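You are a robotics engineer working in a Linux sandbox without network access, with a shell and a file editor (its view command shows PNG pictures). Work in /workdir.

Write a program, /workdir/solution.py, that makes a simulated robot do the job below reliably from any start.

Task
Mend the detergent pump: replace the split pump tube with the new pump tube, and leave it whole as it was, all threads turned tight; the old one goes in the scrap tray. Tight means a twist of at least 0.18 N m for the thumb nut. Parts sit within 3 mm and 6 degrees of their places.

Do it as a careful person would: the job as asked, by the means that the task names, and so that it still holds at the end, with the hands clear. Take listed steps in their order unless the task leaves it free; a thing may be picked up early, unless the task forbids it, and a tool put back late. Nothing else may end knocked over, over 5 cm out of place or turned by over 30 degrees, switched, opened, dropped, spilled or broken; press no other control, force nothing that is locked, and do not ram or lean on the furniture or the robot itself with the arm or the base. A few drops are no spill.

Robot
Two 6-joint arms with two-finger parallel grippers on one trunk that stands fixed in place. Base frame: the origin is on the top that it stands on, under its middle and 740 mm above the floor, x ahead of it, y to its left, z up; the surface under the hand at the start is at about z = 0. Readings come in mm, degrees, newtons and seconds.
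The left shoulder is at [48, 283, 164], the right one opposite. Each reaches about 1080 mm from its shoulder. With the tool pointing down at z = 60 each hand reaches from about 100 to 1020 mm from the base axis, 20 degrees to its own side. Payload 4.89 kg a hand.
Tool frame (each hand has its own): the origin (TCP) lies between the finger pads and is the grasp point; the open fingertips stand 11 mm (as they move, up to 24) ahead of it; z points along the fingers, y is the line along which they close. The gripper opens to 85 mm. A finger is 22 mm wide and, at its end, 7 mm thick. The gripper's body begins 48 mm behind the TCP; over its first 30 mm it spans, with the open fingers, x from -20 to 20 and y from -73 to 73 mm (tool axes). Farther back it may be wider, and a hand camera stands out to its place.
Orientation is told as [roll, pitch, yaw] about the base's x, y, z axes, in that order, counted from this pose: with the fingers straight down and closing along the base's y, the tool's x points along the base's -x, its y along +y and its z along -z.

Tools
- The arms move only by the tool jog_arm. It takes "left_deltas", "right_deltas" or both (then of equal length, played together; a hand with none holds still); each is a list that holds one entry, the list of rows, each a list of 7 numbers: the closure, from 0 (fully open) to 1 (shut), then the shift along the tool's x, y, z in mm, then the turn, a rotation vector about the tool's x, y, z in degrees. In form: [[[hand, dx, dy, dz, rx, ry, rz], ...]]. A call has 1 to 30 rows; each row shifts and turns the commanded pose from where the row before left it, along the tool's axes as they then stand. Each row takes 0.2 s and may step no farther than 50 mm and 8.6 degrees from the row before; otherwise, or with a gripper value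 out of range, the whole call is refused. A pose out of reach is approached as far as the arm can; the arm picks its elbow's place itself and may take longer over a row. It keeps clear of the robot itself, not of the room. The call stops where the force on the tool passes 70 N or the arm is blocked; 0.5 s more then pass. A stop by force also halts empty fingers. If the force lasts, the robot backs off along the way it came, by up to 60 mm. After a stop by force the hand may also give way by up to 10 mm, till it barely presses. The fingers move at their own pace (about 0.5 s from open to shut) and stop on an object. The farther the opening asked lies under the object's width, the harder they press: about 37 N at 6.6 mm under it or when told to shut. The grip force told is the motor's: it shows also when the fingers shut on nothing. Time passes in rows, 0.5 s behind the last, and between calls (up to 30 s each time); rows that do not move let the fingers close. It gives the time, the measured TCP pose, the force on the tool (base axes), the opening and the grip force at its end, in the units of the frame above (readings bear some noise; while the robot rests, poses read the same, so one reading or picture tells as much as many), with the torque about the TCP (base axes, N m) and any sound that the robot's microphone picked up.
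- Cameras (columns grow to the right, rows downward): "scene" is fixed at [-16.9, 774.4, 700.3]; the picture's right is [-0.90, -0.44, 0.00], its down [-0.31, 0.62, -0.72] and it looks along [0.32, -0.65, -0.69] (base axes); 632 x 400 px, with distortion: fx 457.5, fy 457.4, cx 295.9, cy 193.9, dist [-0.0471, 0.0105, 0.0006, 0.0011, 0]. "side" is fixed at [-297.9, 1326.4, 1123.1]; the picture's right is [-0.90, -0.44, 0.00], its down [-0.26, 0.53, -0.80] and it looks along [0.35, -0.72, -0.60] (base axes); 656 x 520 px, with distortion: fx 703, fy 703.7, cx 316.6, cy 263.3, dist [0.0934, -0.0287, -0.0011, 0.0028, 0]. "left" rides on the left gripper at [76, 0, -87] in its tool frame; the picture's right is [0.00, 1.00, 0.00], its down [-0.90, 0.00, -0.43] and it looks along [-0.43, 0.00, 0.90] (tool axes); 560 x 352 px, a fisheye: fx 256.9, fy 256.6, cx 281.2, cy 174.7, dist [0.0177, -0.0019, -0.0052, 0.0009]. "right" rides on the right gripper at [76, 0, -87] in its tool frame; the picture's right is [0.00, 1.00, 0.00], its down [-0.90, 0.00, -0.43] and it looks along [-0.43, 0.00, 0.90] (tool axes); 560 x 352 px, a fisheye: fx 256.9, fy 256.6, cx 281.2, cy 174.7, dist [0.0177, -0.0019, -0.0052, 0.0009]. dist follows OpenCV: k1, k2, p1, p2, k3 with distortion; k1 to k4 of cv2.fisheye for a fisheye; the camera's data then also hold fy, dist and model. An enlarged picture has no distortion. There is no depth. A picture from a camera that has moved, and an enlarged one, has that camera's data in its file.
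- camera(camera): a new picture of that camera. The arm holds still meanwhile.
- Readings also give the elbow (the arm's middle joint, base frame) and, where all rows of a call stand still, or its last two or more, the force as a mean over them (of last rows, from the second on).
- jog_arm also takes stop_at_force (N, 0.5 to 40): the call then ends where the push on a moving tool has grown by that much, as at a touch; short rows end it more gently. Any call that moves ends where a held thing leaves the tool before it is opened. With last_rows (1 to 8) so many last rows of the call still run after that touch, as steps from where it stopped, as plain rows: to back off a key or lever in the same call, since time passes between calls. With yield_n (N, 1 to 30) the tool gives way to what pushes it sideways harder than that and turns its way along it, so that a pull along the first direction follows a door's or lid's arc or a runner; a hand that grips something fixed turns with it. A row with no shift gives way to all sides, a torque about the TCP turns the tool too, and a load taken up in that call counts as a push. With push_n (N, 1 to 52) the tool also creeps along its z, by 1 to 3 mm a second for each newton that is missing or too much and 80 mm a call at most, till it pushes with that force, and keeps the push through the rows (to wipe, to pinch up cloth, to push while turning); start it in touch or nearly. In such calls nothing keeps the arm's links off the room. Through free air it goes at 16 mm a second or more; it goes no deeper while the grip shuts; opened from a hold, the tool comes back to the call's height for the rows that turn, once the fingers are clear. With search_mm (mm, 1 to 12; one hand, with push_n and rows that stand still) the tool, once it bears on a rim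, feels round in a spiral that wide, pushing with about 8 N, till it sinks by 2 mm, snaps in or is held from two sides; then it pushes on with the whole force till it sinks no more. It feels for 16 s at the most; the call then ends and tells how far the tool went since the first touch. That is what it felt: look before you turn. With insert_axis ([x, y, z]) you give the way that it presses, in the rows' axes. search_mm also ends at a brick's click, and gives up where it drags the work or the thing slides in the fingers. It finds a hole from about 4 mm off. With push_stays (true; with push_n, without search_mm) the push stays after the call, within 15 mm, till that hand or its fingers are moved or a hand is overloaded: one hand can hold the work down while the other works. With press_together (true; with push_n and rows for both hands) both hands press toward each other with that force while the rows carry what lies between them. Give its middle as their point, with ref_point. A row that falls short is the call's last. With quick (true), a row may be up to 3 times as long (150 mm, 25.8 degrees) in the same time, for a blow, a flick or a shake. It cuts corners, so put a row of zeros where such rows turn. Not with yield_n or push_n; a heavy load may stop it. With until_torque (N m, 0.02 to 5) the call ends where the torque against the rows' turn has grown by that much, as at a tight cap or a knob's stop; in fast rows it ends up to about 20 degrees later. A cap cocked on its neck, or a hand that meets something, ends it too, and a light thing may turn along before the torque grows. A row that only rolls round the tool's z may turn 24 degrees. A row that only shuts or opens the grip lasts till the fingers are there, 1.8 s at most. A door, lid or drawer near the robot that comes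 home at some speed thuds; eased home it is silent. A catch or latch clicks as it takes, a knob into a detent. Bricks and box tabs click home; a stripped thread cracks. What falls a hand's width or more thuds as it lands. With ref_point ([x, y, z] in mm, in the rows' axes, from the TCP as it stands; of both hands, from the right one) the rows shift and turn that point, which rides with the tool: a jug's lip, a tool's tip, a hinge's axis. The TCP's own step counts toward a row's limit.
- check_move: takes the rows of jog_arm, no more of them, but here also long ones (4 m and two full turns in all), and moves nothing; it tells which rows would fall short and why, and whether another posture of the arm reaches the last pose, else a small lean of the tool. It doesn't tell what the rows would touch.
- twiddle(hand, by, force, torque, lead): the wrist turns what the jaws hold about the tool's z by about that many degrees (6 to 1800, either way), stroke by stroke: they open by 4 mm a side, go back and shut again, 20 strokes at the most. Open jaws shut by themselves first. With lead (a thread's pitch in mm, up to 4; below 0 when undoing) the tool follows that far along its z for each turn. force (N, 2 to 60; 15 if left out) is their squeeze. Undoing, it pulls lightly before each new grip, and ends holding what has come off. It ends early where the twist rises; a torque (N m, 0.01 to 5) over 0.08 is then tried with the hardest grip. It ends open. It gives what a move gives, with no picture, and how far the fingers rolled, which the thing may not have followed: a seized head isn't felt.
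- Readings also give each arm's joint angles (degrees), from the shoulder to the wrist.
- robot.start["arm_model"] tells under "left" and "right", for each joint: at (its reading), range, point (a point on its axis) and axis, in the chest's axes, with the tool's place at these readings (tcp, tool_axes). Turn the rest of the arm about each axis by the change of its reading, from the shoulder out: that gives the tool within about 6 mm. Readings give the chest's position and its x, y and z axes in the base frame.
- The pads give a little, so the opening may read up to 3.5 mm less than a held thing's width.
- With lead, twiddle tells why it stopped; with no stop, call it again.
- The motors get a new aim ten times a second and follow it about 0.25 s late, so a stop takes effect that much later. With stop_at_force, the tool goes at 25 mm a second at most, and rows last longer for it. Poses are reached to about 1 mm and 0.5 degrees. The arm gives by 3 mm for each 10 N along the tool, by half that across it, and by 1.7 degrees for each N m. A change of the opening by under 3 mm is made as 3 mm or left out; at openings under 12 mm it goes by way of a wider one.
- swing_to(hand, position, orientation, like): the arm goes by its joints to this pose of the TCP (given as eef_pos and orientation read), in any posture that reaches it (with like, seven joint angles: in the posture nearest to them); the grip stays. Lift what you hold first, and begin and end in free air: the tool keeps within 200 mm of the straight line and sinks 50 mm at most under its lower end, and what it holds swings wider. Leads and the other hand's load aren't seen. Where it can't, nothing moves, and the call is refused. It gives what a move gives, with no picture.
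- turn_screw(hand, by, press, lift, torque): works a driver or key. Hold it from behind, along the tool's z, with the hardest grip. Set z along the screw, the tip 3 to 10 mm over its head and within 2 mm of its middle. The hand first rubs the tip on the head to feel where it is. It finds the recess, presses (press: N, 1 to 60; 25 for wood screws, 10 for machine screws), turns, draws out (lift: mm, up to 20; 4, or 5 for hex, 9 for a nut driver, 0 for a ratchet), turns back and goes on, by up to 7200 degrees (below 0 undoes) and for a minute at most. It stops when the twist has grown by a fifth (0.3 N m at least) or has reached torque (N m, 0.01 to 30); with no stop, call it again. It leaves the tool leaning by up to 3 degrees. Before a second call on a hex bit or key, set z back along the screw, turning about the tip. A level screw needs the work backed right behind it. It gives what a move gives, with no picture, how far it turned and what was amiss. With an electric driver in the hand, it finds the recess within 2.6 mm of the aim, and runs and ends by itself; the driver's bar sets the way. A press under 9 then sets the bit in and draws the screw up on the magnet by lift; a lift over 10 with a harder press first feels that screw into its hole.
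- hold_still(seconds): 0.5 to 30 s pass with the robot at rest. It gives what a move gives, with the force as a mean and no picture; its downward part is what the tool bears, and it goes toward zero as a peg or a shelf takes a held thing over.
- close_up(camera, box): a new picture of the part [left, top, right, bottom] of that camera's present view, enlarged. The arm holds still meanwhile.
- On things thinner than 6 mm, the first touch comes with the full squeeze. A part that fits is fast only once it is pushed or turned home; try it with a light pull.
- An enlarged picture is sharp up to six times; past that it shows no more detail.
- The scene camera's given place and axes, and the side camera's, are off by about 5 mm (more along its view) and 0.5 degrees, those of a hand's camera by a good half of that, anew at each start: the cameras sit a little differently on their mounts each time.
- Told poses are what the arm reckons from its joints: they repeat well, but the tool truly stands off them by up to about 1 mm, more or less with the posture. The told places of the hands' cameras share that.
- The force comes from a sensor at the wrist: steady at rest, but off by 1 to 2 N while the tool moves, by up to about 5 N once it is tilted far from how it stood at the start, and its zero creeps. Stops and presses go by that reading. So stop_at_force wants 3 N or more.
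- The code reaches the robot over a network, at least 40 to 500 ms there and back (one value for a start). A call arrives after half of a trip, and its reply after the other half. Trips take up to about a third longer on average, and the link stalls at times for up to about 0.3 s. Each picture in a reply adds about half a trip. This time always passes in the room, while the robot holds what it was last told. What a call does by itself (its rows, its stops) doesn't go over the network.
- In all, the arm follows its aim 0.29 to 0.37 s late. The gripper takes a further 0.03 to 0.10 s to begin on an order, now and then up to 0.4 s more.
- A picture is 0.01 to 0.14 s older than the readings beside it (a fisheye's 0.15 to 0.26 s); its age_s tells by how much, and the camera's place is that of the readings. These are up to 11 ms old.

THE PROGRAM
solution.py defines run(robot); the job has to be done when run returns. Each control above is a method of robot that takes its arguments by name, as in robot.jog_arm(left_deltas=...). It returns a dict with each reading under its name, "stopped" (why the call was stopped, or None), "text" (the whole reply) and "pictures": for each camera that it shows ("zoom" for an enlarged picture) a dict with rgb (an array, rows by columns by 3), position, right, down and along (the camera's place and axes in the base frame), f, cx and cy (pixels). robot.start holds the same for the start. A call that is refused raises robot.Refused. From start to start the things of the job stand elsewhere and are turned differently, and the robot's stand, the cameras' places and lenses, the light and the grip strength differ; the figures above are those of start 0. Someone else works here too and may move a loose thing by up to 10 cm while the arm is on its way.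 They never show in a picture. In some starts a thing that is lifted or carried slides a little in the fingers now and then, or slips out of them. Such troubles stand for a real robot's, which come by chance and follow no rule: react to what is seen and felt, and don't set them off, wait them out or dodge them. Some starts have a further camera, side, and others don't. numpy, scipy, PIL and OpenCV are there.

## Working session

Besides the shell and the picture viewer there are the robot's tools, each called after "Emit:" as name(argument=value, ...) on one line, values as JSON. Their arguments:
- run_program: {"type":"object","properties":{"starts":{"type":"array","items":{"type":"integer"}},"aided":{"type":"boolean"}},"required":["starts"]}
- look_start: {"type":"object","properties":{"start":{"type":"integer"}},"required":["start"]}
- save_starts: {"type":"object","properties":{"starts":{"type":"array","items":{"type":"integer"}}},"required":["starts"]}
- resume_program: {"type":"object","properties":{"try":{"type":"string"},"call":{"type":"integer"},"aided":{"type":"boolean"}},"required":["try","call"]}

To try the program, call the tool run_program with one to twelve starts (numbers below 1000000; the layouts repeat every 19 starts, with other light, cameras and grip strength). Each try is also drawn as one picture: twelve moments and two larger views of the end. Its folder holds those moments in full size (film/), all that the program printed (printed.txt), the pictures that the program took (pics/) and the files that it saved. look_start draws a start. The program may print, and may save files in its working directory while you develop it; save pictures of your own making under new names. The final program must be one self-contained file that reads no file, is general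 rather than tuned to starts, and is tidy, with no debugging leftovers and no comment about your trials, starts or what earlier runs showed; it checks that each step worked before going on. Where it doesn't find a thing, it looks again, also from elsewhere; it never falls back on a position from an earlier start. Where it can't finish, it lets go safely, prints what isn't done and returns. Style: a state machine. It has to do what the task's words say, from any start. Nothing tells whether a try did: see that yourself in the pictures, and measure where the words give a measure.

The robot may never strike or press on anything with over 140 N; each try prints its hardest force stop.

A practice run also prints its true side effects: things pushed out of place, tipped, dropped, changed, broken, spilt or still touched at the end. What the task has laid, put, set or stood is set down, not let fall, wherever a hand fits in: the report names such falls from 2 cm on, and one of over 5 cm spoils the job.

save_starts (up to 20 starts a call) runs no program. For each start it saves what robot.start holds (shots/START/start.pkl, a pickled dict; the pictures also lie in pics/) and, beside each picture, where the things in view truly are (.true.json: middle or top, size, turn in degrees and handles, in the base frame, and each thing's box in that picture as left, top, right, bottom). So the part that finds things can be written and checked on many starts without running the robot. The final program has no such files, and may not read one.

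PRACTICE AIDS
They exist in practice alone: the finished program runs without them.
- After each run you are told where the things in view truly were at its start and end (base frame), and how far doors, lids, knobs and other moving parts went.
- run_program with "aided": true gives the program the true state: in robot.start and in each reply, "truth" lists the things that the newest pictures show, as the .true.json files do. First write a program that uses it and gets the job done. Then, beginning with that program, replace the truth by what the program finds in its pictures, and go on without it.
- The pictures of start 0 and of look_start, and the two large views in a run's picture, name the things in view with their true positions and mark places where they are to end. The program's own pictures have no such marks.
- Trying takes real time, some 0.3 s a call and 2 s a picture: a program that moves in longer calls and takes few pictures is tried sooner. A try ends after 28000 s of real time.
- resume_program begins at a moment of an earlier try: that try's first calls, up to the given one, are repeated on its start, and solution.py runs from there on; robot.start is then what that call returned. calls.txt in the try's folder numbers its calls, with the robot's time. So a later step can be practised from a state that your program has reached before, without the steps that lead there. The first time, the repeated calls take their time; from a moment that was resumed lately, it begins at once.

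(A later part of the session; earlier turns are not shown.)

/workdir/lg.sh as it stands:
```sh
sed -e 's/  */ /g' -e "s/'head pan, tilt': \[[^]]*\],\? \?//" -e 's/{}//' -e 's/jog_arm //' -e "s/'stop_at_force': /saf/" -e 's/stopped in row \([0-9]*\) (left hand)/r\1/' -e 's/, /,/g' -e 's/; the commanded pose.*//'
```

Emit:
run_program(starts=[21,33,22,24,26,28,30,32,34,35,36,37], aided=true)

```text
start 21: the program ran to its end; ended at 1192 s after 517 calls; force stops 0; side effects: none; picture: runs/012_start21/film.png
truly, at the start (base frame, mm): pump body middle [328.0, 63.0, 53.0], turned -96.0 degrees; new pump tube middle [315.0, 391.0, 24.0], turned -5.0 degrees; pump rotor middle [343.0, 61.0, 73.0], turned -96.0 degrees; pump cover middle [343.0, 61.0, 100.0], turned -96.0 degrees; thumb nut middle [348.0, 113.0, 103.0], turned -96.0 degrees; thumb nut middle [338.0, 9.0, 103.0], turned -96.0 degrees; split pump tube middle [320.0, 63.0, 74.0], turned -96.0 degrees; scrap top [343.0, -217.0, 4.0], turned -97.0 degrees; pump leaflet middle [575.0, 73.0, 133.0], turned -89.0 degrees; scrap tray middle [343.0, -217.0, 15.0], turned -97.0 degrees; spares board middle [340.0, 341.0, 4.0], turned -86.0 degrees
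truly, at the end (base frame, mm): pump body middle [327.0, 63.0, 53.0], turned -96.0 degrees; new pump tube middle [316.0, 389.0, 24.0], turned -4.0 degrees; pump rotor middle [342.0, -83.0, 15.0], turned -120.0 degrees; pump cover middle [158.0, 134.0, 11.0], turned -135.0 degrees; thumb nut middle [409.0, -86.0, 9.0], turned -71.0 degrees; thumb nut middle [367.0, 207.0, 9.0], turned -132.0 degrees; split pump tube middle [335.0, -216.0, 20.0], turned -97.0 degrees; scrap top [343.0, -217.0, 4.0], turned -97.0 degrees; pump leaflet middle [575.0, 73.0, 133.0], turned -89.0 degrees; spares board middle [340.0, 341.0, 4.0], turned -86.0 degrees; scrap tray middle [343.0, -217.0, 15.0], turned -97.0 degrees
Trouble in carry (cover): it slipped out of the fingers
Trouble in carry (rotor): it slipped out of the fingers
Trouble in carry (split tube): it slipped out of the fingers
Trouble in find (new tube): the new tube is not to be seen
Trouble in find (new tube): the new tube is not to be seen
Trouble in find (new tube): the new tube is not to be seen
Trouble in find (new tube): the new tube is not to be seen
Trouble in find (new tube): the new tube is not to be seen
Trouble in carry (new tube): it slipped out of the fingers
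Not done: putting the new tube on the pump.
Not done: putting the rotor on the pump.
Not done: putting the cover on the pump.
Not done: putting the first thumb nut on the pump.
Not done: putting the second thumb nut on the pump.

start 33: the program ran to its end; ended at 585 s after 326 calls; force stops 0; side effects: none; picture: runs/012_start33/film.png
truly, at the start (base frame, mm): pump body middle [248.0, -12.0, 53.0], turned -122.0 degrees; new pump tube middle [291.0, 364.0, 24.0], turned 6.0 degrees; pump rotor middle [261.0, -20.0, 73.0], turned -122.0 degrees; pump cover middle [261.0, -20.0, 100.0], turned -122.0 degrees; thumb nut middle [289.0, 24.0, 103.0], turned -122.0 degrees; thumb nut middle [233.0, -64.0, 103.0], turned -122.0 degrees; split pump tube middle [241.0, -8.0, 74.0], turned -122.0 degrees; scrap top [398.0, -242.0, 4.0], turned -120.0 degrees; pump leaflet middle [591.0, 133.0, 133.0], turned -92.0 degrees; scrap tray middle [398.0, -242.0, 15.0], turned -120.0 degrees
truly, at the end (base frame, mm): pump body middle [247.0, -13.0, 53.0], turned -123.0 degrees; new pump tube middle [291.0, 364.0, 24.0], turned 6.0 degrees; pump rotor middle [260.0, -21.0, 73.0], turned -123.0 degrees; pump cover middle [260.0, -21.0, 100.0], turned -123.0 degrees; thumb nut middle [288.0, 22.0, 103.0], turned -123.0 degrees; thumb nut middle [79.0, -94.0, 13.0], turned -75.0 degrees; split pump tube middle [240.0, -8.0, 74.0], turned -123.0 degrees; scrap top [398.0, -242.0, 4.0], turned -120.0 degrees; pump leaflet middle [591.0, 133.0, 133.0], turned -92.0 degrees; spares board middle [323.0, 346.0, 4.0], turned -102.0 degrees
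Trouble in carry (first thumb nut): it slipped out of the fingers
Trouble in find (first thumb nut): the first thumb nut is not to be seen
Trouble in find (first thumb nut): the first thumb nut is not to be seen
Trouble in find (first thumb nut): the first thumb nut is not to be seen
Trouble in find (first thumb nut): the first thumb nut is not to be seen
Trouble in find (first thumb nut): the first thumb nut is not to be seen
Not done: putting the first thumb nut on the bench.
Not done: putting the second thumb nut on the bench.
Not done: putting the cover on the bench.
Not done: putting the rotor on the bench.
Not done: putting the split tube in the scrap tray.
Not done: putting the new tube on the pump.
Not done: putting the rotor on the pump.
Not done: putting the cover on the pump.
Not done: putting the first thumb nut on the pump.
Not done: putting the second thumb nut on the pump.

start 22: the program ran to its end; ended at 1362 s after 470 calls; force stops 0; side effects: none; picture: runs/012_start22/film.png
truly, at the start (base frame, mm): pump body middle [235.0, 147.0, 53.0], turned -139.0 degrees; new pump tube middle [324.0, 357.0, 24.0], turned 142.0 degrees; pump rotor middle [245.0, 136.0, 73.0], turned -139.0 degrees; pump cover middle [245.0, 136.0, 100.0], turned -139.0 degrees; thumb nut middle [284.0, 170.0, 103.0], turned -139.0 degrees; thumb nut middle [206.0, 102.0, 103.0], turned -139.0 degrees; split pump tube middle [230.0, 154.0, 74.0], turned -139.0 degrees; scrap top [322.0, -148.0, 4.0], turned -112.0 degrees; pump leaflet middle [574.0, 9.0, 133.0], turned -92.0 degrees; scrap tray middle [322.0, -148.0, 15.0], turned -112.0 degrees; spares board middle [320.0, 346.0, 4.0], turned -91.0 degrees
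truly, at the end (base frame, mm): pump body middle [232.0, 151.0, 53.0], turned -140.0 degrees; new pump tube middle [227.0, 157.0, 74.0], turned -139.0 degrees; pump rotor middle [242.0, 139.0, 73.0], turned -140.0 degrees; pump cover middle [242.0, 139.0, 100.0], turned -140.0 degrees; thumb nut middle [282.0, 173.0, 103.0], turned -150.0 degrees; thumb nut middle [202.0, 106.0, 103.0], turned 66.0 degrees; split pump tube middle [332.0, -151.0, 20.0], turned 68.0 degrees; scrap top [322.0, -148.0, 4.0], turned -112.0 degrees; pump leaflet middle [574.0, 9.0, 133.0], turned -92.0 degrees; scrap tray middle [322.0, -148.0, 15.0], turned -112.0 degrees; spares board middle [320.0, 346.0, 4.0], turned -91.0 degrees
Trouble in carry (cover): it slipped out of the fingers
Trouble in carry (rotor): it slipped out of the fingers
Trouble in carry (split tube): it slipped out of the fingers
Trouble in carry (new tube): it slipped out of the fingers
Trouble in carry (rotor): it slipped out of the fingers
Trouble in carry (cover): it slipped out of the fingers
Trouble in carry (first thumb nut): it slipped out of the fingers
Trouble in carry (second thumb nut): it slipped out of the fingers

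start 24: the program ran to its end; ended at 1421 s after 543 calls; force stops 0; side effects: none; picture: runs/012_start24/film.png
truly, at the start (base frame, mm): pump body middle [319.0, -7.0, 53.0], turned -96.0 degrees; new pump tube middle [270.0, 354.0, 24.0], turned 176.0 degrees; pump rotor middle [334.0, -9.0, 73.0], turned -96.0 degrees; pump cover middle [334.0, -9.0, 100.0], turned -96.0 degrees; thumb nut middle [340.0, 43.0, 103.0], turned -96.0 degrees; thumb nut middle [329.0, -61.0, 103.0], turned -96.0 degrees; split pump tube middle [311.0, -6.0, 74.0], turned -96.0 degrees; scrap top [339.0, -188.0, 4.0], turned -85.0 degrees; pump leaflet middle [585.0, 34.0, 133.0], turned -83.0 degrees; scrap tray middle [339.0, -188.0, 15.0], turned -85.0 degrees; spares board middle [339.0, 390.0, 4.0], turned -84.0 degrees
truly, at the end (base frame, mm): pump body middle [312.0, -3.0, 53.0], turned -101.0 degrees; new pump tube middle [303.0, -1.0, 74.0], turned -101.0 degrees; pump rotor middle [326.0, -6.0, 73.0], turned -101.0 degrees; pump cover middle [326.0, -7.0, 100.0], turned -101.0 degrees; thumb nut middle [336.0, 45.0, 103.0], turned -128.0 degrees; thumb nut middle [316.0, -57.0, 103.0], turned -156.0 degrees; split pump tube middle [332.0, -189.0, 20.0], turned -85.0 degrees; scrap top [339.0, -188.0, 4.0], turned -85.0 degrees; pump leaflet middle [585.0, 34.0, 133.0], turned -83.0 degrees; scrap tray middle [339.0, -188.0, 15.0], turned -85.0 degrees; spares board middle [339.0, 390.0, 4.0], turned -84.0 degrees
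Trouble in carry (cover): it slipped out of the fingers
Trouble in carry (rotor): it slipped out of the fingers
Trouble in carry (split tube): it slipped out of the fingers
Trouble in carry (new tube): it slipped out of the fingers
Trouble in take (new tube): the new tube has moved
Trouble in carry (rotor): it slipped out of the fingers
Trouble in carry (cover): it slipped out of the fingers
Trouble in insert (cover): it does not go home
Trouble in carry (first thumb nut): it slipped out of the fingers
Trouble in carry (second thumb nut): it slipped out of the fingers

start 26: the program ran to its end; ended at 801 s after 331 calls; force stops 1, the hardest at 83 N; side effects: none; picture: runs/012_start26/film.png
truly, at the start (base frame, mm): pump body middle [261.0, 111.0, 53.0], turned -90.0 degrees; new pump tube middle [230.0, 361.0, 24.0], turned -119.0 degrees; pump rotor middle [276.0, 111.0, 73.0], turned -90.0 degrees; pump cover middle [276.0, 111.0, 100.0], turned -90.0 degrees; thumb nut middle [276.0, 163.0, 103.0], turned -90.0 degrees; thumb nut middle [275.0, 59.0, 103.0], turned -90.0 degrees; split pump tube middle [252.0, 111.0, 74.0], turned -90.0 degrees; scrap top [334.0, -213.0, 4.0], turned -116.0 degrees; pump leaflet middle [608.0, 70.0, 133.0], turned -90.0 degrees; spares board middle [332.0, 361.0, 4.0], turned -93.0 degrees; scrap tray middle [334.0, -213.0, 15.0], turned -116.0 degrees
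truly, at the end (base frame, mm): pump body middle [258.0, 112.0, 53.0], turned -86.0 degrees; new pump tube middle [230.0, 361.0, 24.0], turned -119.0 degrees; pump rotor middle [273.0, 113.0, 73.0], turned -86.0 degrees; pump cover middle [273.0, 113.0, 100.0], turned -86.0 degrees; thumb nut middle [285.0, 174.0, 107.0], turned 115.0 degrees; thumb nut middle [276.0, -39.0, 9.0], turned 110.0 degrees; split pump tube middle [250.0, 111.0, 74.0], turned -86.0 degrees; scrap top [334.0, -213.0, 4.0], turned -116.0 degrees; pump leaflet middle [608.0, 70.0, 133.0], turned -90.0 degrees; spares board middle [332.0, 361.0, 4.0], turned -93.0 degrees; scrap tray middle [334.0, -213.0, 15.0], turned -116.0 degrees
Trouble in carry (first thumb nut): it slipped out of the fingers
Trouble in carry (second thumb nut): it slipped out of the fingers
Trouble in find (second thumb nut): the second thumb nut is not to be seen
Trouble in find (second thumb nut): the second thumb nut is not to be seen
Trouble in find (second thumb nut): the second thumb nut is not to be seen
Trouble in find (second thumb nut): the second thumb nut is not to be seen
Trouble in take (second thumb nut): stopped in row 8 (left hand): the force on the tool passed its limit at 83 N (the readings are from after the stop); the commanded pose is now the measured one
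Not done: putting the second thumb nut on the bench.
Not done: putting the cover on the bench.
Not done: putting the rotor on the bench.
Not done: putting the split tube in the scrap tray.
Not done: putting the new tube on the pump.
Not done: putting the rotor on the pump.
Not done: putting the cover on the pump.
Not done: putting the first thumb nut on the pump.
Not done: putting the second thumb nut on the pump.

start 28: the program ran to its end; ended at 1434 s after 566 calls; force stops 0; side effects: none; picture: runs/012_start28/film.png
truly, at the start (base frame, mm): pump body middle [261.0, 145.0, 53.0], turned -97.0 degrees; new pump tube middle [239.0, 437.0, 24.0], turned -42.0 degrees; pump rotor middle [276.0, 143.0, 73.0], turned -97.0 degrees; pump cover middle [276.0, 143.0, 100.0], turned -97.0 degrees; thumb nut middle [282.0, 195.0, 103.0], turned -97.0 degrees; thumb nut middle [270.0, 91.0, 103.0], turned -97.0 degrees; split pump tube middle [253.0, 146.0, 74.0], turned -97.0 degrees; scrap top [324.0, -144.0, 4.0], turned -81.0 degrees; pump leaflet middle [597.0, 204.0, 133.0], turned -87.0 degrees; scrap tray middle [324.0, -144.0, 15.0], turned -81.0 degrees
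truly, at the end (base frame, mm): pump body middle [258.0, 147.0, 53.0], turned -95.0 degrees; new pump tube middle [249.0, 148.0, 74.0], turned -95.0 degrees; pump rotor middle [273.0, 146.0, 73.0], turned -95.0 degrees; pump cover middle [272.0, 145.0, 100.0], turned -95.0 degrees; thumb nut middle [277.0, 198.0, 103.0], turned 27.0 degrees; thumb nut middle [268.0, 94.0, 103.0], turned -130.0 degrees; split pump tube middle [316.0, -145.0, 20.0], turned -81.0 degrees; scrap top [324.0, -144.0, 4.0], turned -81.0 degrees; pump leaflet middle [597.0, 204.0, 133.0], turned -87.0 degrees; scrap tray middle [324.0, -144.0, 15.0], turned -81.0 degrees; spares board middle [322.0, 370.0, 4.0], turned -101.0 degrees
Trouble in carry (second thumb nut): it slipped out of the fingers
Trouble in lift (second thumb nut): it does not come free
Trouble in lift (second thumb nut): it does not come free
Trouble in carry (cover): it slipped out of the fingers
Trouble in carry (rotor): it slipped out of the fingers
Trouble in carry (split tube): it slipped out of the fingers
Trouble in carry (new tube): it slipped out of the fingers
Trouble in take (rotor): it is not between the fingers
Trouble in carry (rotor): it slipped out of the fingers
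Trouble in carry (cover): it slipped out of the fingers
Trouble in carry (first thumb nut): it slipped out of the fingers
Trouble in carry (second thumb nut): it slipped out of the fingers

start 30: the program ran to its end; ended at 603 s after 176 calls; force stops 0; side effects: none; picture: runs/012_start30/film.png
truly, at the start (base frame, mm): pump body middle [359.0, 1.0, 53.0], turned -112.0 degrees; new pump tube middle [276.0, 406.0, 24.0], turned -112.0 degrees; pump rotor middle [373.0, -4.0, 73.0], turned -112.0 degrees; pump cover middle [373.0, -4.0, 100.0], turned -112.0 degrees; thumb nut middle [393.0, 44.0, 103.0], turned -112.0 degrees; thumb nut middle [353.0, -52.0, 103.0], turned -112.0 degrees; split pump tube middle [351.0, 5.0, 74.0], turned -112.0 degrees; scrap top [319.0, -229.0, 4.0], turned -118.0 degrees; pump leaflet middle [581.0, 14.0, 133.0], turned -83.0 degrees; spares board middle [330.0, 381.0, 4.0], turned -93.0 degrees; scrap tray middle [319.0, -229.0, 15.0], turned -118.0 degrees
truly, at the end (base frame, mm): pump body middle [354.0, 9.0, 53.0], turned -105.0 degrees; new pump tube middle [276.0, 406.0, 24.0], turned -112.0 degrees; pump rotor middle [368.0, 5.0, 73.0], turned -105.0 degrees; pump cover middle [368.0, 5.0, 100.0], turned -104.0 degrees; thumb nut middle [381.0, 56.0, 109.0], turned 59.0 degrees; thumb nut middle [411.0, 143.0, 9.0], turned 29.0 degrees; split pump tube middle [346.0, 11.0, 74.0], turned -105.0 degrees; scrap top [319.0, -229.0, 4.0], turned -118.0 degrees; pump leaflet middle [581.0, 14.0, 133.0], turned -83.0 degrees; spares board middle [330.0, 381.0, 4.0], turned -93.0 degrees
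Trouble in carry (first thumb nut): it slipped out of the fingers
Trouble in carry (second thumb nut): it slipped out of the fingers
Trouble in lift (second thumb nut): it does not come free
Trouble in lift (second thumb nut): it does not come free
Trouble in lift (second thumb nut): it does not come free
Trouble in lift (second thumb nut): it does not come free
Trouble in lift (second thumb nut): it does not come free
Not done: putting the second thumb nut on the bench.
Not done: putting the cover on the bench.
Not done: putting the rotor on the bench.
Not done: putting the split tube in the scrap tray.
Not done: putting the new tube on the pump.
Not done: putting the rotor on the pump.
Not done: putting the cover on the pump.
Not done: putting the first thumb nut on the pump.
Not done: putting the second thumb nut on the pump.

start 32: the program ran to its end; ended at 1526 s after 516 calls; force stops 0; side effects: none; picture: runs/012_start32/film.png
truly, at the start (base frame, mm): pump body middle [313.0, 8.0, 53.0], turned -111.0 degrees; new pump tube middle [265.0, 389.0, 24.0], turned -45.0 degrees; pump rotor middle [327.0, 3.0, 73.0], turned -111.0 degrees; pump cover middle [327.0, 3.0, 100.0], turned -111.0 degrees; thumb nut middle [346.0, 51.0, 103.0], turned -111.0 degrees; thumb nut middle [308.0, -46.0, 103.0], turned -111.0 degrees; split pump tube middle [305.0, 11.0, 74.0], turned -111.0 degrees; scrap top [318.0, -188.0, 4.0], turned -80.0 degrees; pump leaflet middle [592.0, 149.0, 133.0], turned -92.0 degrees; scrap tray middle [318.0, -188.0, 15.0], turned -80.0 degrees; spares board middle [331.0, 340.0, 4.0], turned -102.0 degrees
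truly, at the end (base frame, mm): pump body middle [282.0, 3.0, 53.0], turned -74.0 degrees; new pump tube middle [274.0, 1.0, 74.0], turned -74.0 degrees; pump rotor middle [296.0, 8.0, 73.0], turned -74.0 degrees; pump cover middle [296.0, 7.0, 100.0], turned -74.0 degrees; thumb nut middle [282.0, 58.0, 103.0], turned -137.0 degrees; thumb nut middle [311.0, -42.0, 103.0], turned 69.0 degrees; split pump tube middle [308.0, -189.0, 20.0], turned -80.0 degrees; scrap top [318.0, -188.0, 4.0], turned -80.0 degrees; pump leaflet middle [592.0, 149.0, 133.0], turned -92.0 degrees; spares board middle [331.0, 340.0, 4.0], turned -102.0 degrees; scrap tray middle [318.0, -188.0, 15.0], turned -80.0 degrees
Trouble in carry (first thumb nut): it slipped out of the fingers
Trouble in carry (cover): it slipped out of the fingers
Trouble in carry (rotor): it slipped out of the fingers
Trouble in carry (split tube): it slipped out of the fingers
Trouble in carry (new tube): it slipped out of the fingers
Trouble in carry (rotor): it slipped out of the fingers
Trouble in carry (cover): it slipped out of the fingers
Trouble in carry (first thumb nut): it slipped out of the fingers
Trouble in carry (second thumb nut): it slipped out of the fingers

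start 34: the program ran to its end; ended at 1408 s after 488 calls; force stops 0; side effects: none; picture: runs/012_start34/film.png
truly, at the start (base frame, mm): pump body middle [307.0, 92.0, 53.0], turned -113.0 degrees; new pump tube middle [241.0, 419.0, 24.0], turned -36.0 degrees; pump rotor middle [321.0, 86.0, 73.0], turned -113.0 degrees; pump cover middle [321.0, 86.0, 100.0], turned -113.0 degrees; thumb nut middle [341.0, 134.0, 103.0], turned -113.0 degrees; thumb nut middle [301.0, 38.0, 103.0], turned -113.0 degrees; split pump tube middle [299.0, 96.0, 74.0], turned -113.0 degrees; scrap top [323.0, -205.0, 4.0], turned -65.0 degrees; pump leaflet middle [599.0, 17.0, 133.0], turned -99.0 degrees; scrap tray middle [323.0, -205.0, 15.0], turned -65.0 degrees; spares board middle [326.0, 369.0, 4.0], turned -89.0 degrees
truly, at the end (base frame, mm): pump body middle [303.0, 93.0, 53.0], turned -113.0 degrees; new pump tube middle [295.0, 97.0, 74.0], turned -113.0 degrees; pump rotor middle [317.0, 88.0, 73.0], turned -113.0 degrees; pump cover middle [316.0, 87.0, 100.0], turned -113.0 degrees; thumb nut middle [338.0, 135.0, 103.0], turned -124.0 degrees; thumb nut middle [297.0, 40.0, 103.0], turned -130.0 degrees; split pump tube middle [314.0, -208.0, 20.0], turned -65.0 degrees; scrap top [323.0, -205.0, 4.0], turned -65.0 degrees; pump leaflet middle [599.0, 17.0, 133.0], turned -99.0 degrees; spares board middle [326.0, 369.0, 4.0], turned -89.0 degrees; scrap tray middle [323.0, -205.0, 15.0], turned -65.0 degrees
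Trouble in carry (cover): it slipped out of the fingers
Trouble in carry (rotor): it slipped out of the fingers
Trouble in carry (split tube): it slipped out of the fingers
Trouble in carry (new tube): it slipped out of the fingers
Trouble in carry (rotor): it slipped out of the fingers
Trouble in carry (cover): it slipped out of the fingers
Trouble in carry (first thumb nut): it slipped out of the fingers
Trouble in carry (second thumb nut): it slipped out of the fingers

start 35: the program ran to its end; ended at 1262 s after 486 calls; force stops 0; side effects: none; picture: runs/012_start35/film.png
truly, at the start (base frame, mm): pump body middle [326.0, 71.0, 53.0], turned -103.0 degrees; new pump tube middle [295.0, 368.0, 24.0], turned -173.0 degrees; pump rotor middle [341.0, 67.0, 73.0], turned -103.0 degrees; pump cover middle [341.0, 67.0, 100.0], turned -103.0 degrees; thumb nut middle [353.0, 118.0, 103.0], turned -103.0 degrees; thumb nut middle [329.0, 17.0, 103.0], turned -103.0 degrees; split pump tube middle [318.0, 73.0, 74.0], turned -103.0 degrees; scrap top [341.0, -237.0, 4.0], turned -98.0 degrees; pump leaflet middle [609.0, 71.0, 133.0], turned -92.0 degrees; scrap tray middle [341.0, -237.0, 15.0], turned -98.0 degrees; spares board middle [328.0, 358.0, 4.0], turned -78.0 degrees
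truly, at the end (base frame, mm): pump body middle [323.0, 73.0, 53.0], turned -104.0 degrees; new pump tube middle [315.0, 75.0, 74.0], turned -104.0 degrees; pump rotor middle [337.0, 70.0, 73.0], turned -104.0 degrees; pump cover middle [337.0, 69.0, 100.0], turned -104.0 degrees; thumb nut middle [350.0, 120.0, 103.0], turned -29.0 degrees; thumb nut middle [324.0, 19.0, 103.0], turned -177.0 degrees; split pump tube middle [333.0, -236.0, 20.0], turned -99.0 degrees; scrap top [341.0, -237.0, 4.0], turned -98.0 degrees; pump leaflet middle [609.0, 71.0, 133.0], turned -92.0 degrees; spares board middle [328.0, 358.0, 4.0], turned -78.0 degrees
Trouble in carry (cover): it slipped out of the fingers
Trouble in carry (rotor): it slipped out of the fingers
Trouble in carry (split tube): it slipped out of the fingers
Trouble in carry (new tube): it slipped out of the fingers
Trouble in carry (rotor): it slipped out of the fingers
Trouble in carry (cover): it slipped out of the fingers
Trouble in carry (first thumb nut): it slipped out of the fingers
Trouble in carry (second thumb nut): it slipped out of the fingers

start 36: the program ran to its end; ended at 1262 s after 468 calls; force stops 0; side effects: none; picture: runs/012_start36/film.png
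truly, at the start (base frame, mm): pump body middle [293.0, 140.0, 53.0], turned -107.0 degrees; new pump tube middle [329.0, 449.0, 22.0], turned -155.0 degrees; pump rotor middle [308.0, 135.0, 73.0], turned -107.0 degrees; pump cover middle [308.0, 135.0, 100.0], turned -107.0 degrees; thumb nut middle [323.0, 185.0, 103.0], turned -107.0 degrees; thumb nut middle [293.0, 86.0, 103.0], turned -107.0 degrees; split pump tube middle [285.0, 142.0, 74.0], turned -107.0 degrees; scrap top [339.0, -195.0, 4.0], turned -68.0 degrees; pump leaflet middle [597.0, 102.0, 133.0], turned -87.0 degrees; scrap tray middle [339.0, -195.0, 15.0], turned -68.0 degrees; spares board middle [326.0, 355.0, 4.0], turned -88.0 degrees
truly, at the end (base frame, mm): pump body middle [290.0, 142.0, 53.0], turned -107.0 degrees; new pump tube middle [282.0, 145.0, 74.0], turned -106.0 degrees; pump rotor middle [304.0, 138.0, 73.0], turned -106.0 degrees; pump cover middle [305.0, 137.0, 100.0], turned -107.0 degrees; thumb nut middle [319.0, 188.0, 103.0], turned -9.0 degrees; thumb nut middle [289.0, 88.0, 103.0], turned -138.0 degrees; split pump tube middle [332.0, -197.0, 20.0], turned -68.0 degrees; scrap top [339.0, -195.0, 4.0], turned -68.0 degrees; pump leaflet middle [597.0, 102.0, 133.0], turned -87.0 degrees; spares board middle [326.0, 355.0, 4.0], turned -88.0 degrees; scrap tray middle [339.0, -195.0, 15.0], turned -68.0 degrees
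Trouble in carry (cover): it slipped out of the fingers
Trouble in carry (rotor): it slipped out of the fingers
Trouble in carry (split tube): it slipped out of the fingers
Trouble in carry (new tube): it slipped out of the fingers
Trouble in carry (rotor): it slipped out of the fingers
Trouble in carry (cover): it slipped out of the fingers
Trouble in carry (first thumb nut): it slipped out of the fingers
Trouble in carry (second thumb nut): it slipped out of the fingers

start 37: the program ran to its end; ended at 1486 s after 556 calls; force stops 0; side effects: none; picture: runs/012_start37/film.png
truly, at the start (base frame, mm): pump body middle [298.0, 0.0, 53.0], turned -104.0 degrees; new pump tube middle [209.0, 412.0, 24.0], turned -17.0 degrees; pump rotor middle [313.0, -3.0, 73.0], turned -104.0 degrees; pump cover middle [313.0, -3.0, 100.0], turned -104.0 degrees; thumb nut middle [325.0, 47.0, 103.0], turned -104.0 degrees; thumb nut middle [300.0, -54.0, 103.0], turned -104.0 degrees; split pump tube middle [290.0, 2.0, 74.0], turned -104.0 degrees; scrap top [354.0, -198.0, 4.0], turned -96.0 degrees; pump leaflet middle [538.0, 146.0, 133.0], turned -83.0 degrees; scrap tray middle [354.0, -198.0, 15.0], turned -96.0 degrees
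truly, at the end (base frame, mm): pump body middle [283.0, 6.0, 53.0], turned -86.0 degrees; new pump tube middle [274.0, 5.0, 74.0], turned -87.0 degrees; pump rotor middle [297.0, 7.0, 73.0], turned -87.0 degrees; pump cover middle [297.0, 6.0, 100.0], turned -86.0 degrees; thumb nut middle [294.0, 59.0, 103.0], turned -130.0 degrees; thumb nut middle [301.0, -45.0, 103.0], turned 8.0 degrees; split pump tube middle [346.0, -198.0, 20.0], turned -96.0 degrees; scrap top [354.0, -198.0, 4.0], turned -96.0 degrees; pump leaflet middle [538.0, 146.0, 133.0], turned -83.0 degrees; spares board middle [284.0, 338.0, 4.0], turned -85.0 degrees; scrap tray middle [354.0, -198.0, 15.0], turned -96.0 degrees
Trouble in carry (first thumb nut): it slipped out of the fingers
Trouble in carry (cover): it slipped out of the fingers
Trouble in carry (rotor): it slipped out of the fingers
Trouble in carry (split tube): it slipped out of the fingers
Trouble in carry (new tube): it slipped out of the fingers
Trouble in carry (rotor): it slipped out of the fingers
Trouble in carry (cover): it slipped out of the fingers
Trouble in carry (first thumb nut): it slipped out of the fingers
Trouble in carry (second thumb nut): it slipped out of the fingers
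```

```bash
cd /workdir; awk '/STATE find new tube/{n++} n==1||n==6' runs/012_start21/log.txt | grep -v "\[[0-9]*, [0-9]*, [0-9]*\] q 0.[0-4]" | sh lg.sh | cut -c1-220 | head -24
```

```text
STATE find new tube real 1154
 #185 t 657.4 [292.3,-281.8,155.4] [0.0,0.0,-95.4] F [0.1,1.1,0.9] M [-0.15,0.02,0.01] w 85.1 0.0 J6 -34.2 
 #187 close_up {'camera': 'left','box': [209,47,356,194]}
 #188 t 661.5 [311.2,-271.1,155.5] [-0.2,-0.1,-25.4] F [-0.2,0.5,-0.3] M [-0.08,-0.01,0.0] w 85.1 0.0 J6 34.0 
 #190 close_up {'camera': 'left','box': [202,48,349,195]}
 FIT tube ANYHOW [187,190] q 0.27 [ 308.6 -257.9 10.3 -96.8 14.8 -3.2] moved [-0.8 -0.2 2. 4.1 3.8 3.2] ERR [-49.8 -39. 7.8 0.2] tilt 1
 #191 t 665.1 [334.0,-155.4,320.0] [-0.1,22.1,0.0] F [0.8,1.8,0.1] M [-0.21,0.09,0.09] w 85.1 0.0 J6 44.1 
 #192 camera {'camera': 'left'}
 #193 t 667.6 [333.1,-235.5,319.5] [-0.1,22.1,0.0] F [0.9,1.6,0.7] M [-0.19,0.09,0.08] w 85.1 0.0 J6 48.5 
 #194 camera {'camera': 'left'}
 #195 t 669.8 [334.2,-259.6,320.4] [-0.1,22.1,0.0] F [1.0,2.0,0.8] M [-0.23,0.08,0.11] w 85.1 0.0 J6 49.6 
 #196 camera {'camera': 'left'}
 #197 t 676.1 [292.9,-271.9,154.5] [0.0,0.1,-95.1] F [0.1,0.7,0.8] M [-0.07,0.02,0.01] w 85.1 0.1 J6 -34.3 
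 #199 close_up {'camera': 'left','box': [209,60,350,202]}
 #200 t 680.2 [311.3,-262.4,154.9] [0.2,0.2,-25.3] F [-1.1,0.4,0.5] M [-0.06,-0.15,0.02] w 85.1 0.2 J6 33.9 
 #202 close_up {'camera': 'left','box': [197,46,343,191]}
 FIT tube ANYHOW [199,202] q 0.26 [ 305.9 -258.2 1.2 -96.1 7.3 5.2] moved [1.1 2.5 0.6 2.4 2.8 8.7] ERR [-52.4 -39.3 -1.3 0.9] tilt 1
 #203 t 684.1 [411.8,-217.9,155.6] [0.1,-0.2,-84.5] F [-0.5,0.3,0.5] M [-0.05,-0.06,0.01] w 85.1 0.1 J6 -33.9 
 #205 close_up {'camera': 'left','box': [228,50,368,190]}
 #206 t 688.3 [428.2,-205.1,155.1] [0.3,-0.1,-14.8] F [-1.0,0.4,0.9] M [-0.06,-0.15,-0.01] w 85.1 0.1 J6 34.2 
 #208 close_up {'camera': 'left','box': [216,55,356,195]}
 FIT tube ANYHOW [205,208] q 0.20 [ 410.3 -212.6 4.8 172.9 3.6 9.2] moved [ 0.8 1.8 5.4 -2.2 4.7 -3. ] ERR [ 52. 6.3 2.3 -90.1] tilt 1
 #209 t 692.6 [280.2,-204.5,154.8] [0.1,-0.3,-92.9] F [0.8,1.0,0.7] M [-0.12,0.12,0.01] w 85.1 0.0 J6 -34.0 
 #211 close_up {'camera': 'left','box': [219,53,359,192]}
```

```bash
cd /workdir && awk '/INJECT/{n++} n==1' runs/012_start32/log.txt | grep -v "\[[0-9]*, [0-9]*, [0-9]*\] q 0.[0-4]" | grep -v close_up| sh lg.sh | cut -c1-260 | head -34; echo; awk '/INJECT/{n++} n==2' runs/012_start30/log.txt | grep -v "\[[0-9]*, [0-9]*, [0-9]*\] q 0.[0-4]" | grep -v close_up | sh lg.sh | cut -c1-260 | sed -n 9,32p
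```

```text
INJECT drop ('first thumb nut','on the bench') up 2 0 0
 #41 t 248.9 [306.9,-46.6,176.0] [0.4,-0.2,108.2] F [-0.3,-1.0,-0.6] M [0.15,-0.05,0.0] w 0.0 33.3 J6 155.5 
STATE carry first thumb nut real 423
 #42 t 250.5 [307.1,-46.5,179.6] [0.4,-0.3,108.2] F [-0.2,-0.7,-0.5] M [0.11,-0.04,-0.02] w 0.0 33.2 J6 155.5 
PRINT Trouble in carry (first thumb nut): it slipped out of the fingers
STATE recover first thumb nut real 425
 #43 t 251.9 [307.0,-46.5,179.5] [0.4,-0.3,108.2] F [-0.2,-0.2,-0.8] M [0.04,-0.04,-0.01] w 8.1 0.1 J6 155.5 
 #44 t 253.5 [307.0,-46.5,179.5] [0.4,-0.3,108.2] F [-0.2,-0.3,-0.4] M [0.05,-0.04,-0.01] w 8.1 0.0 J6 155.5 
STATE find first thumb nut real 428
 #45 t 259.7 [310.1,-49.9,162.3] [-0.1,0.1,-81.7] F [-0.4,-0.7,0.1] M [0.11,-0.08,0.01] w 85.3 0.0 J6 -34.4 
 #48 t 263.7 [312.9,-47.6,164.5] [-0.1,-0.1,-12.7] F [-0.1,-0.7,0.0] M [0.1,-0.04,0.01] w 85.3 0.0 J6 34.3 
 FIT thumb nut ANYHOW [47,50] q 0.82 [ 307.4 -47. 99.8 -111.5 -0.4 -0.2] moved [ 1.7 -1. 5.8 0. 0.4 -0.3] ERR [ 0.4 -1. -0.2 -147.5] tilt 0
STATE take first thumb nut real 444
 #52 t 267.3 [307.5,-45.8,166.3] [-0.2,-0.7,-51.1] F [-0.3,-0.8,-0.5] M [0.14,-0.06,0.0] w 42.1 0.1 J6 -4.0 
 FIT thumb nut STANDING [54] q 0.78 [ 307.6 -46.9 99.8 -111.5 -0.4 -0.2] moved [-0.2 0.1 -0. -0. 0. 0. ] ERR [ 0.6 -0.9 -0.2 -147.5] tilt 0
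 #55 {saf6} t 271.3 [307.4,-46.7,126.0] [0.2,-0.1,-51.6] F [-0.4,-0.7,-0.1] M [0.11,-0.07,0.01] w 42.1 0.0 J6 -4.2 
 #56 t 273.3 [307.0,-47.0,126.2] [0.1,-0.1,-51.7] F [-2.6,-2.6,0.7] M [0.14,-0.04,0.0] w 26.7 41.3 J6 -4.2 
STATE unscrew first thumb nut real 456
 #57 twiddle {'hand': 'left','by': -1800,'lead': -1.0,'force': 20,'torque': 0.6} t 288.8 [307.1,-46.7,125.9] [-0.3,-0.7,11.3] F [0.0,-0.7,-0.5] M [0.11,-0.03,0.01] w 40.5 0.0 J6 58.9 STOP the twist at the wrist rose to the torque asked for {'fingers rolled': -
 #58 twiddle {'hand': 'left','by': -1800,'lead': -1.0,'force': 20,'torque': 0.6} t 329.4 [310.0,-36.1,133.2] [0.5,0.8,100.5] F [-0.4,-0.4,-0.8] M [0.08,-0.07,-0.02] w 25.9 41.7 J6 146.4 STOP it has come off its thread and is still held {'fingers rolled': -450.
 #59 t 330.6 [310.0,-36.1,133.2] [0.5,0.8,100.5] F [-0.2,-0.5,-0.9] M [0.09,-0.05,-0.01] w 25.9 41.8 J6 146.4 
STATE lift first thumb nut real 562
 #60 {saf9} t 332.3 [310.1,-36.0,149.8] [0.4,0.8,100.5] F [-0.6,-0.5,-1.0] M [0.08,-0.1,-0.02] w 25.9 41.9 J6 146.4 
STATE carry first thumb nut real 565
 #61 t 333.9 [310.0,-35.6,179.7] [0.5,0.8,100.5] F [-0.3,-0.5,-1.2] M [0.08,-0.05,-0.01] w 25.9 42.1 J6 146.4 
 FIT thumb nut HELD [63] q 0.44 [310.7 -36.5 150.9 40.7 -0.2 0.7] moved [ 0.2 -1.1 -2.4 0. 0.4 0.1] ERR [ -1.3 9.5 -1.1 -172.3] tilt 1
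STATE set_aside first thumb nut real 571
 #65 t 339.4 [395.2,133.2,71.5] [0.3,0.2,14.7] F [-0.2,-0.4,0.1] M [0.07,-0.04,0.02] w 25.9 42.3 J6 37.6 
 #66 {saf4} t 343.6 [394.7,135.1,27.9] [0.0,0.7,14.7] F [-0.8,-0.9,0.1] M [0.12,-0.16,0.01] w 25.9 41.8 J6 37.2 STOP r17: the force on the tool changed by as much as was asked
 #67 t 344.9 [394.7,135.1,27.9] [0.0,0.7,14.7] F [-0.5,-0.9,-0.4] M [0.13,-0.09,0.02] w 39.7 0.1 J6 37.2 
 #68 t 347.1 [394.2,135.3,155.3] [0.0,0.7,14.8] F [-0.5,-1.2,-0.5] M [0.18,-0.08,-0.01] w 39.7 0.0 J6 37.2 
STATE advance first thumb nut real 591
STATE find second thumb nut real 591
 #69 t 350.0 [334.1,-10.9,198.1] [0.2,0.0,-42.2] F [-0.5,-0.3,-0.5] M [0.05,-0.07,0.0] w 85.3 0.0 J6 0.2 

STATE find second thumb nut real 930
 #86 t 500.3 [386.2,43.4,162.8] [0.2,0.1,-68.0] F [-0.2,-0.5,0.1] M [0.07,-0.02,-0.02] w 85.2 0.0 J6 -34.4 
 #89 t 503.5 [388.8,46.9,163.2] [-0.2,-0.1,1.6] F [-0.7,-0.5,0.5] M [0.07,-0.07,-0.02] w 85.2 0.0 J6 34.5 
 FIT thumb nut ANYHOW [88,91] q 0.94 [ 382.8 50.2 100.1 -107.6 -1. -1.5] moved [-2.2 -2.8 6.1 0. 1.7 -0.5] ERR [ 0.8 -0.8 0.1 -157.6] tilt 0
STATE take second thumb nut real 944
 #93 t 506.4 [382.1,50.8,166.7] [0.1,-1.6,-47.3] F [0.1,-0.6,-0.9] M [0.08,0.03,-0.02] w 42.8 0.2 J6 -14.5 
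 FIT thumb nut STANDING [95] q 0.97 [ 383. 50.4 100.1 -107.6 -1. -1.5] moved [-0.3 0.1 0. -0. -0. 0. ] ERR [ 1. -0.6 0.1 -157.6] tilt 0
 #96 {saf6} t 509.7 [382.3,51.6,126.7] [0.6,-1.8,-47.8] F [0.0,-0.4,-0.8] M [0.03,0.01,0.0] w 42.8 0.0 J6 -14.8 
 #97 t 510.8 [381.8,51.2,127.1] [0.4,-1.8,-47.9] F [-2.1,-1.2,0.6] M [-0.09,0.07,-0.02] w 26.4 38.2 J6 -14.9 
STATE lift second thumb nut real 963
 #98 {saf9} t 512.1 [382.2,52.0,127.4] [0.6,-1.7,-47.8] F [1.7,4.5,-0.2] M [-0.11,0.03,-0.03] w 26.4 38.6 J6 -14.9 STOP r3: the force on the tool changed by as much as was asked
 #99 {saf5} t 513.0 [382.3,52.2,127.2] [0.4,-1.8,-47.8] F [2.1,4.3,0.0] M [0.06,0.11,-0.01] w 26.4 38.4 J6 -14.9 
 #100 t 514.6 [382.4,52.3,127.1] [0.3,-1.8,-47.8] F [0.3,-0.4,-0.3] M [0.05,0.04,-0.01] w 40.4 0.1 J6 -15.0 
 #101 t 515.9 [381.6,51.0,154.7] [0.3,-1.8,-47.8] F [-0.2,-0.5,-0.3] M [0.06,-0.01,-0.03] w 40.4 0.0 J6 -14.9 
PRINT Trouble in lift (second thumb nut): it does not come free
STATE recover second thumb nut real 974
 #102 t 517.1 [381.6,51.0,154.6] [0.3,-1.8,-47.8] F [-0.1,-0.6,-0.5] M [0.06,0.01,-0.02] w 48.4 0.0 J6 -14.9 
 #103 {saf12} t 519.2 [381.8,50.4,190.1] [0.3,-1.8,-47.8] F [0.0,-0.6,-0.3] M [0.09,0.02,-0.03] w 48.4 0.1 J6 -14.8 
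 #104 t 520.6 [381.8,50.4,190.1] [0.3,-1.8,-47.8] F [0.1,-0.7,-0.2] M [0.1,0.04,-0.03] w 48.4 0.0 J6 -14.8 
STATE find second thumb nut real 979
 #105 t 522.3 [384.7,48.2,169.4] [0.4,0.1,-67.9] F [-0.4,-0.3,-0.2] M [0.05,-0.06,0.0] w 85.2 0.3 J6 -34.6 
 #108 t 525.5 [386.4,51.5,170.2] [0.0,0.3,2.2] F [0.1,-0.8,-0.1] M [0.1,0.02,-0.02] w 85.2 0.1 J6 34.8 
 FIT thumb nut ANYHOW [107,110] q 0.96 [ 383.3 52.1 100.3 -107.4 0.5 -2.1] moved [-0.7 -0.3 0. 0. 0.1 1.5] ERR [ 1.3 0.1 0.3 -159.4] tilt 0
STATE take second thumb nut real 989
```

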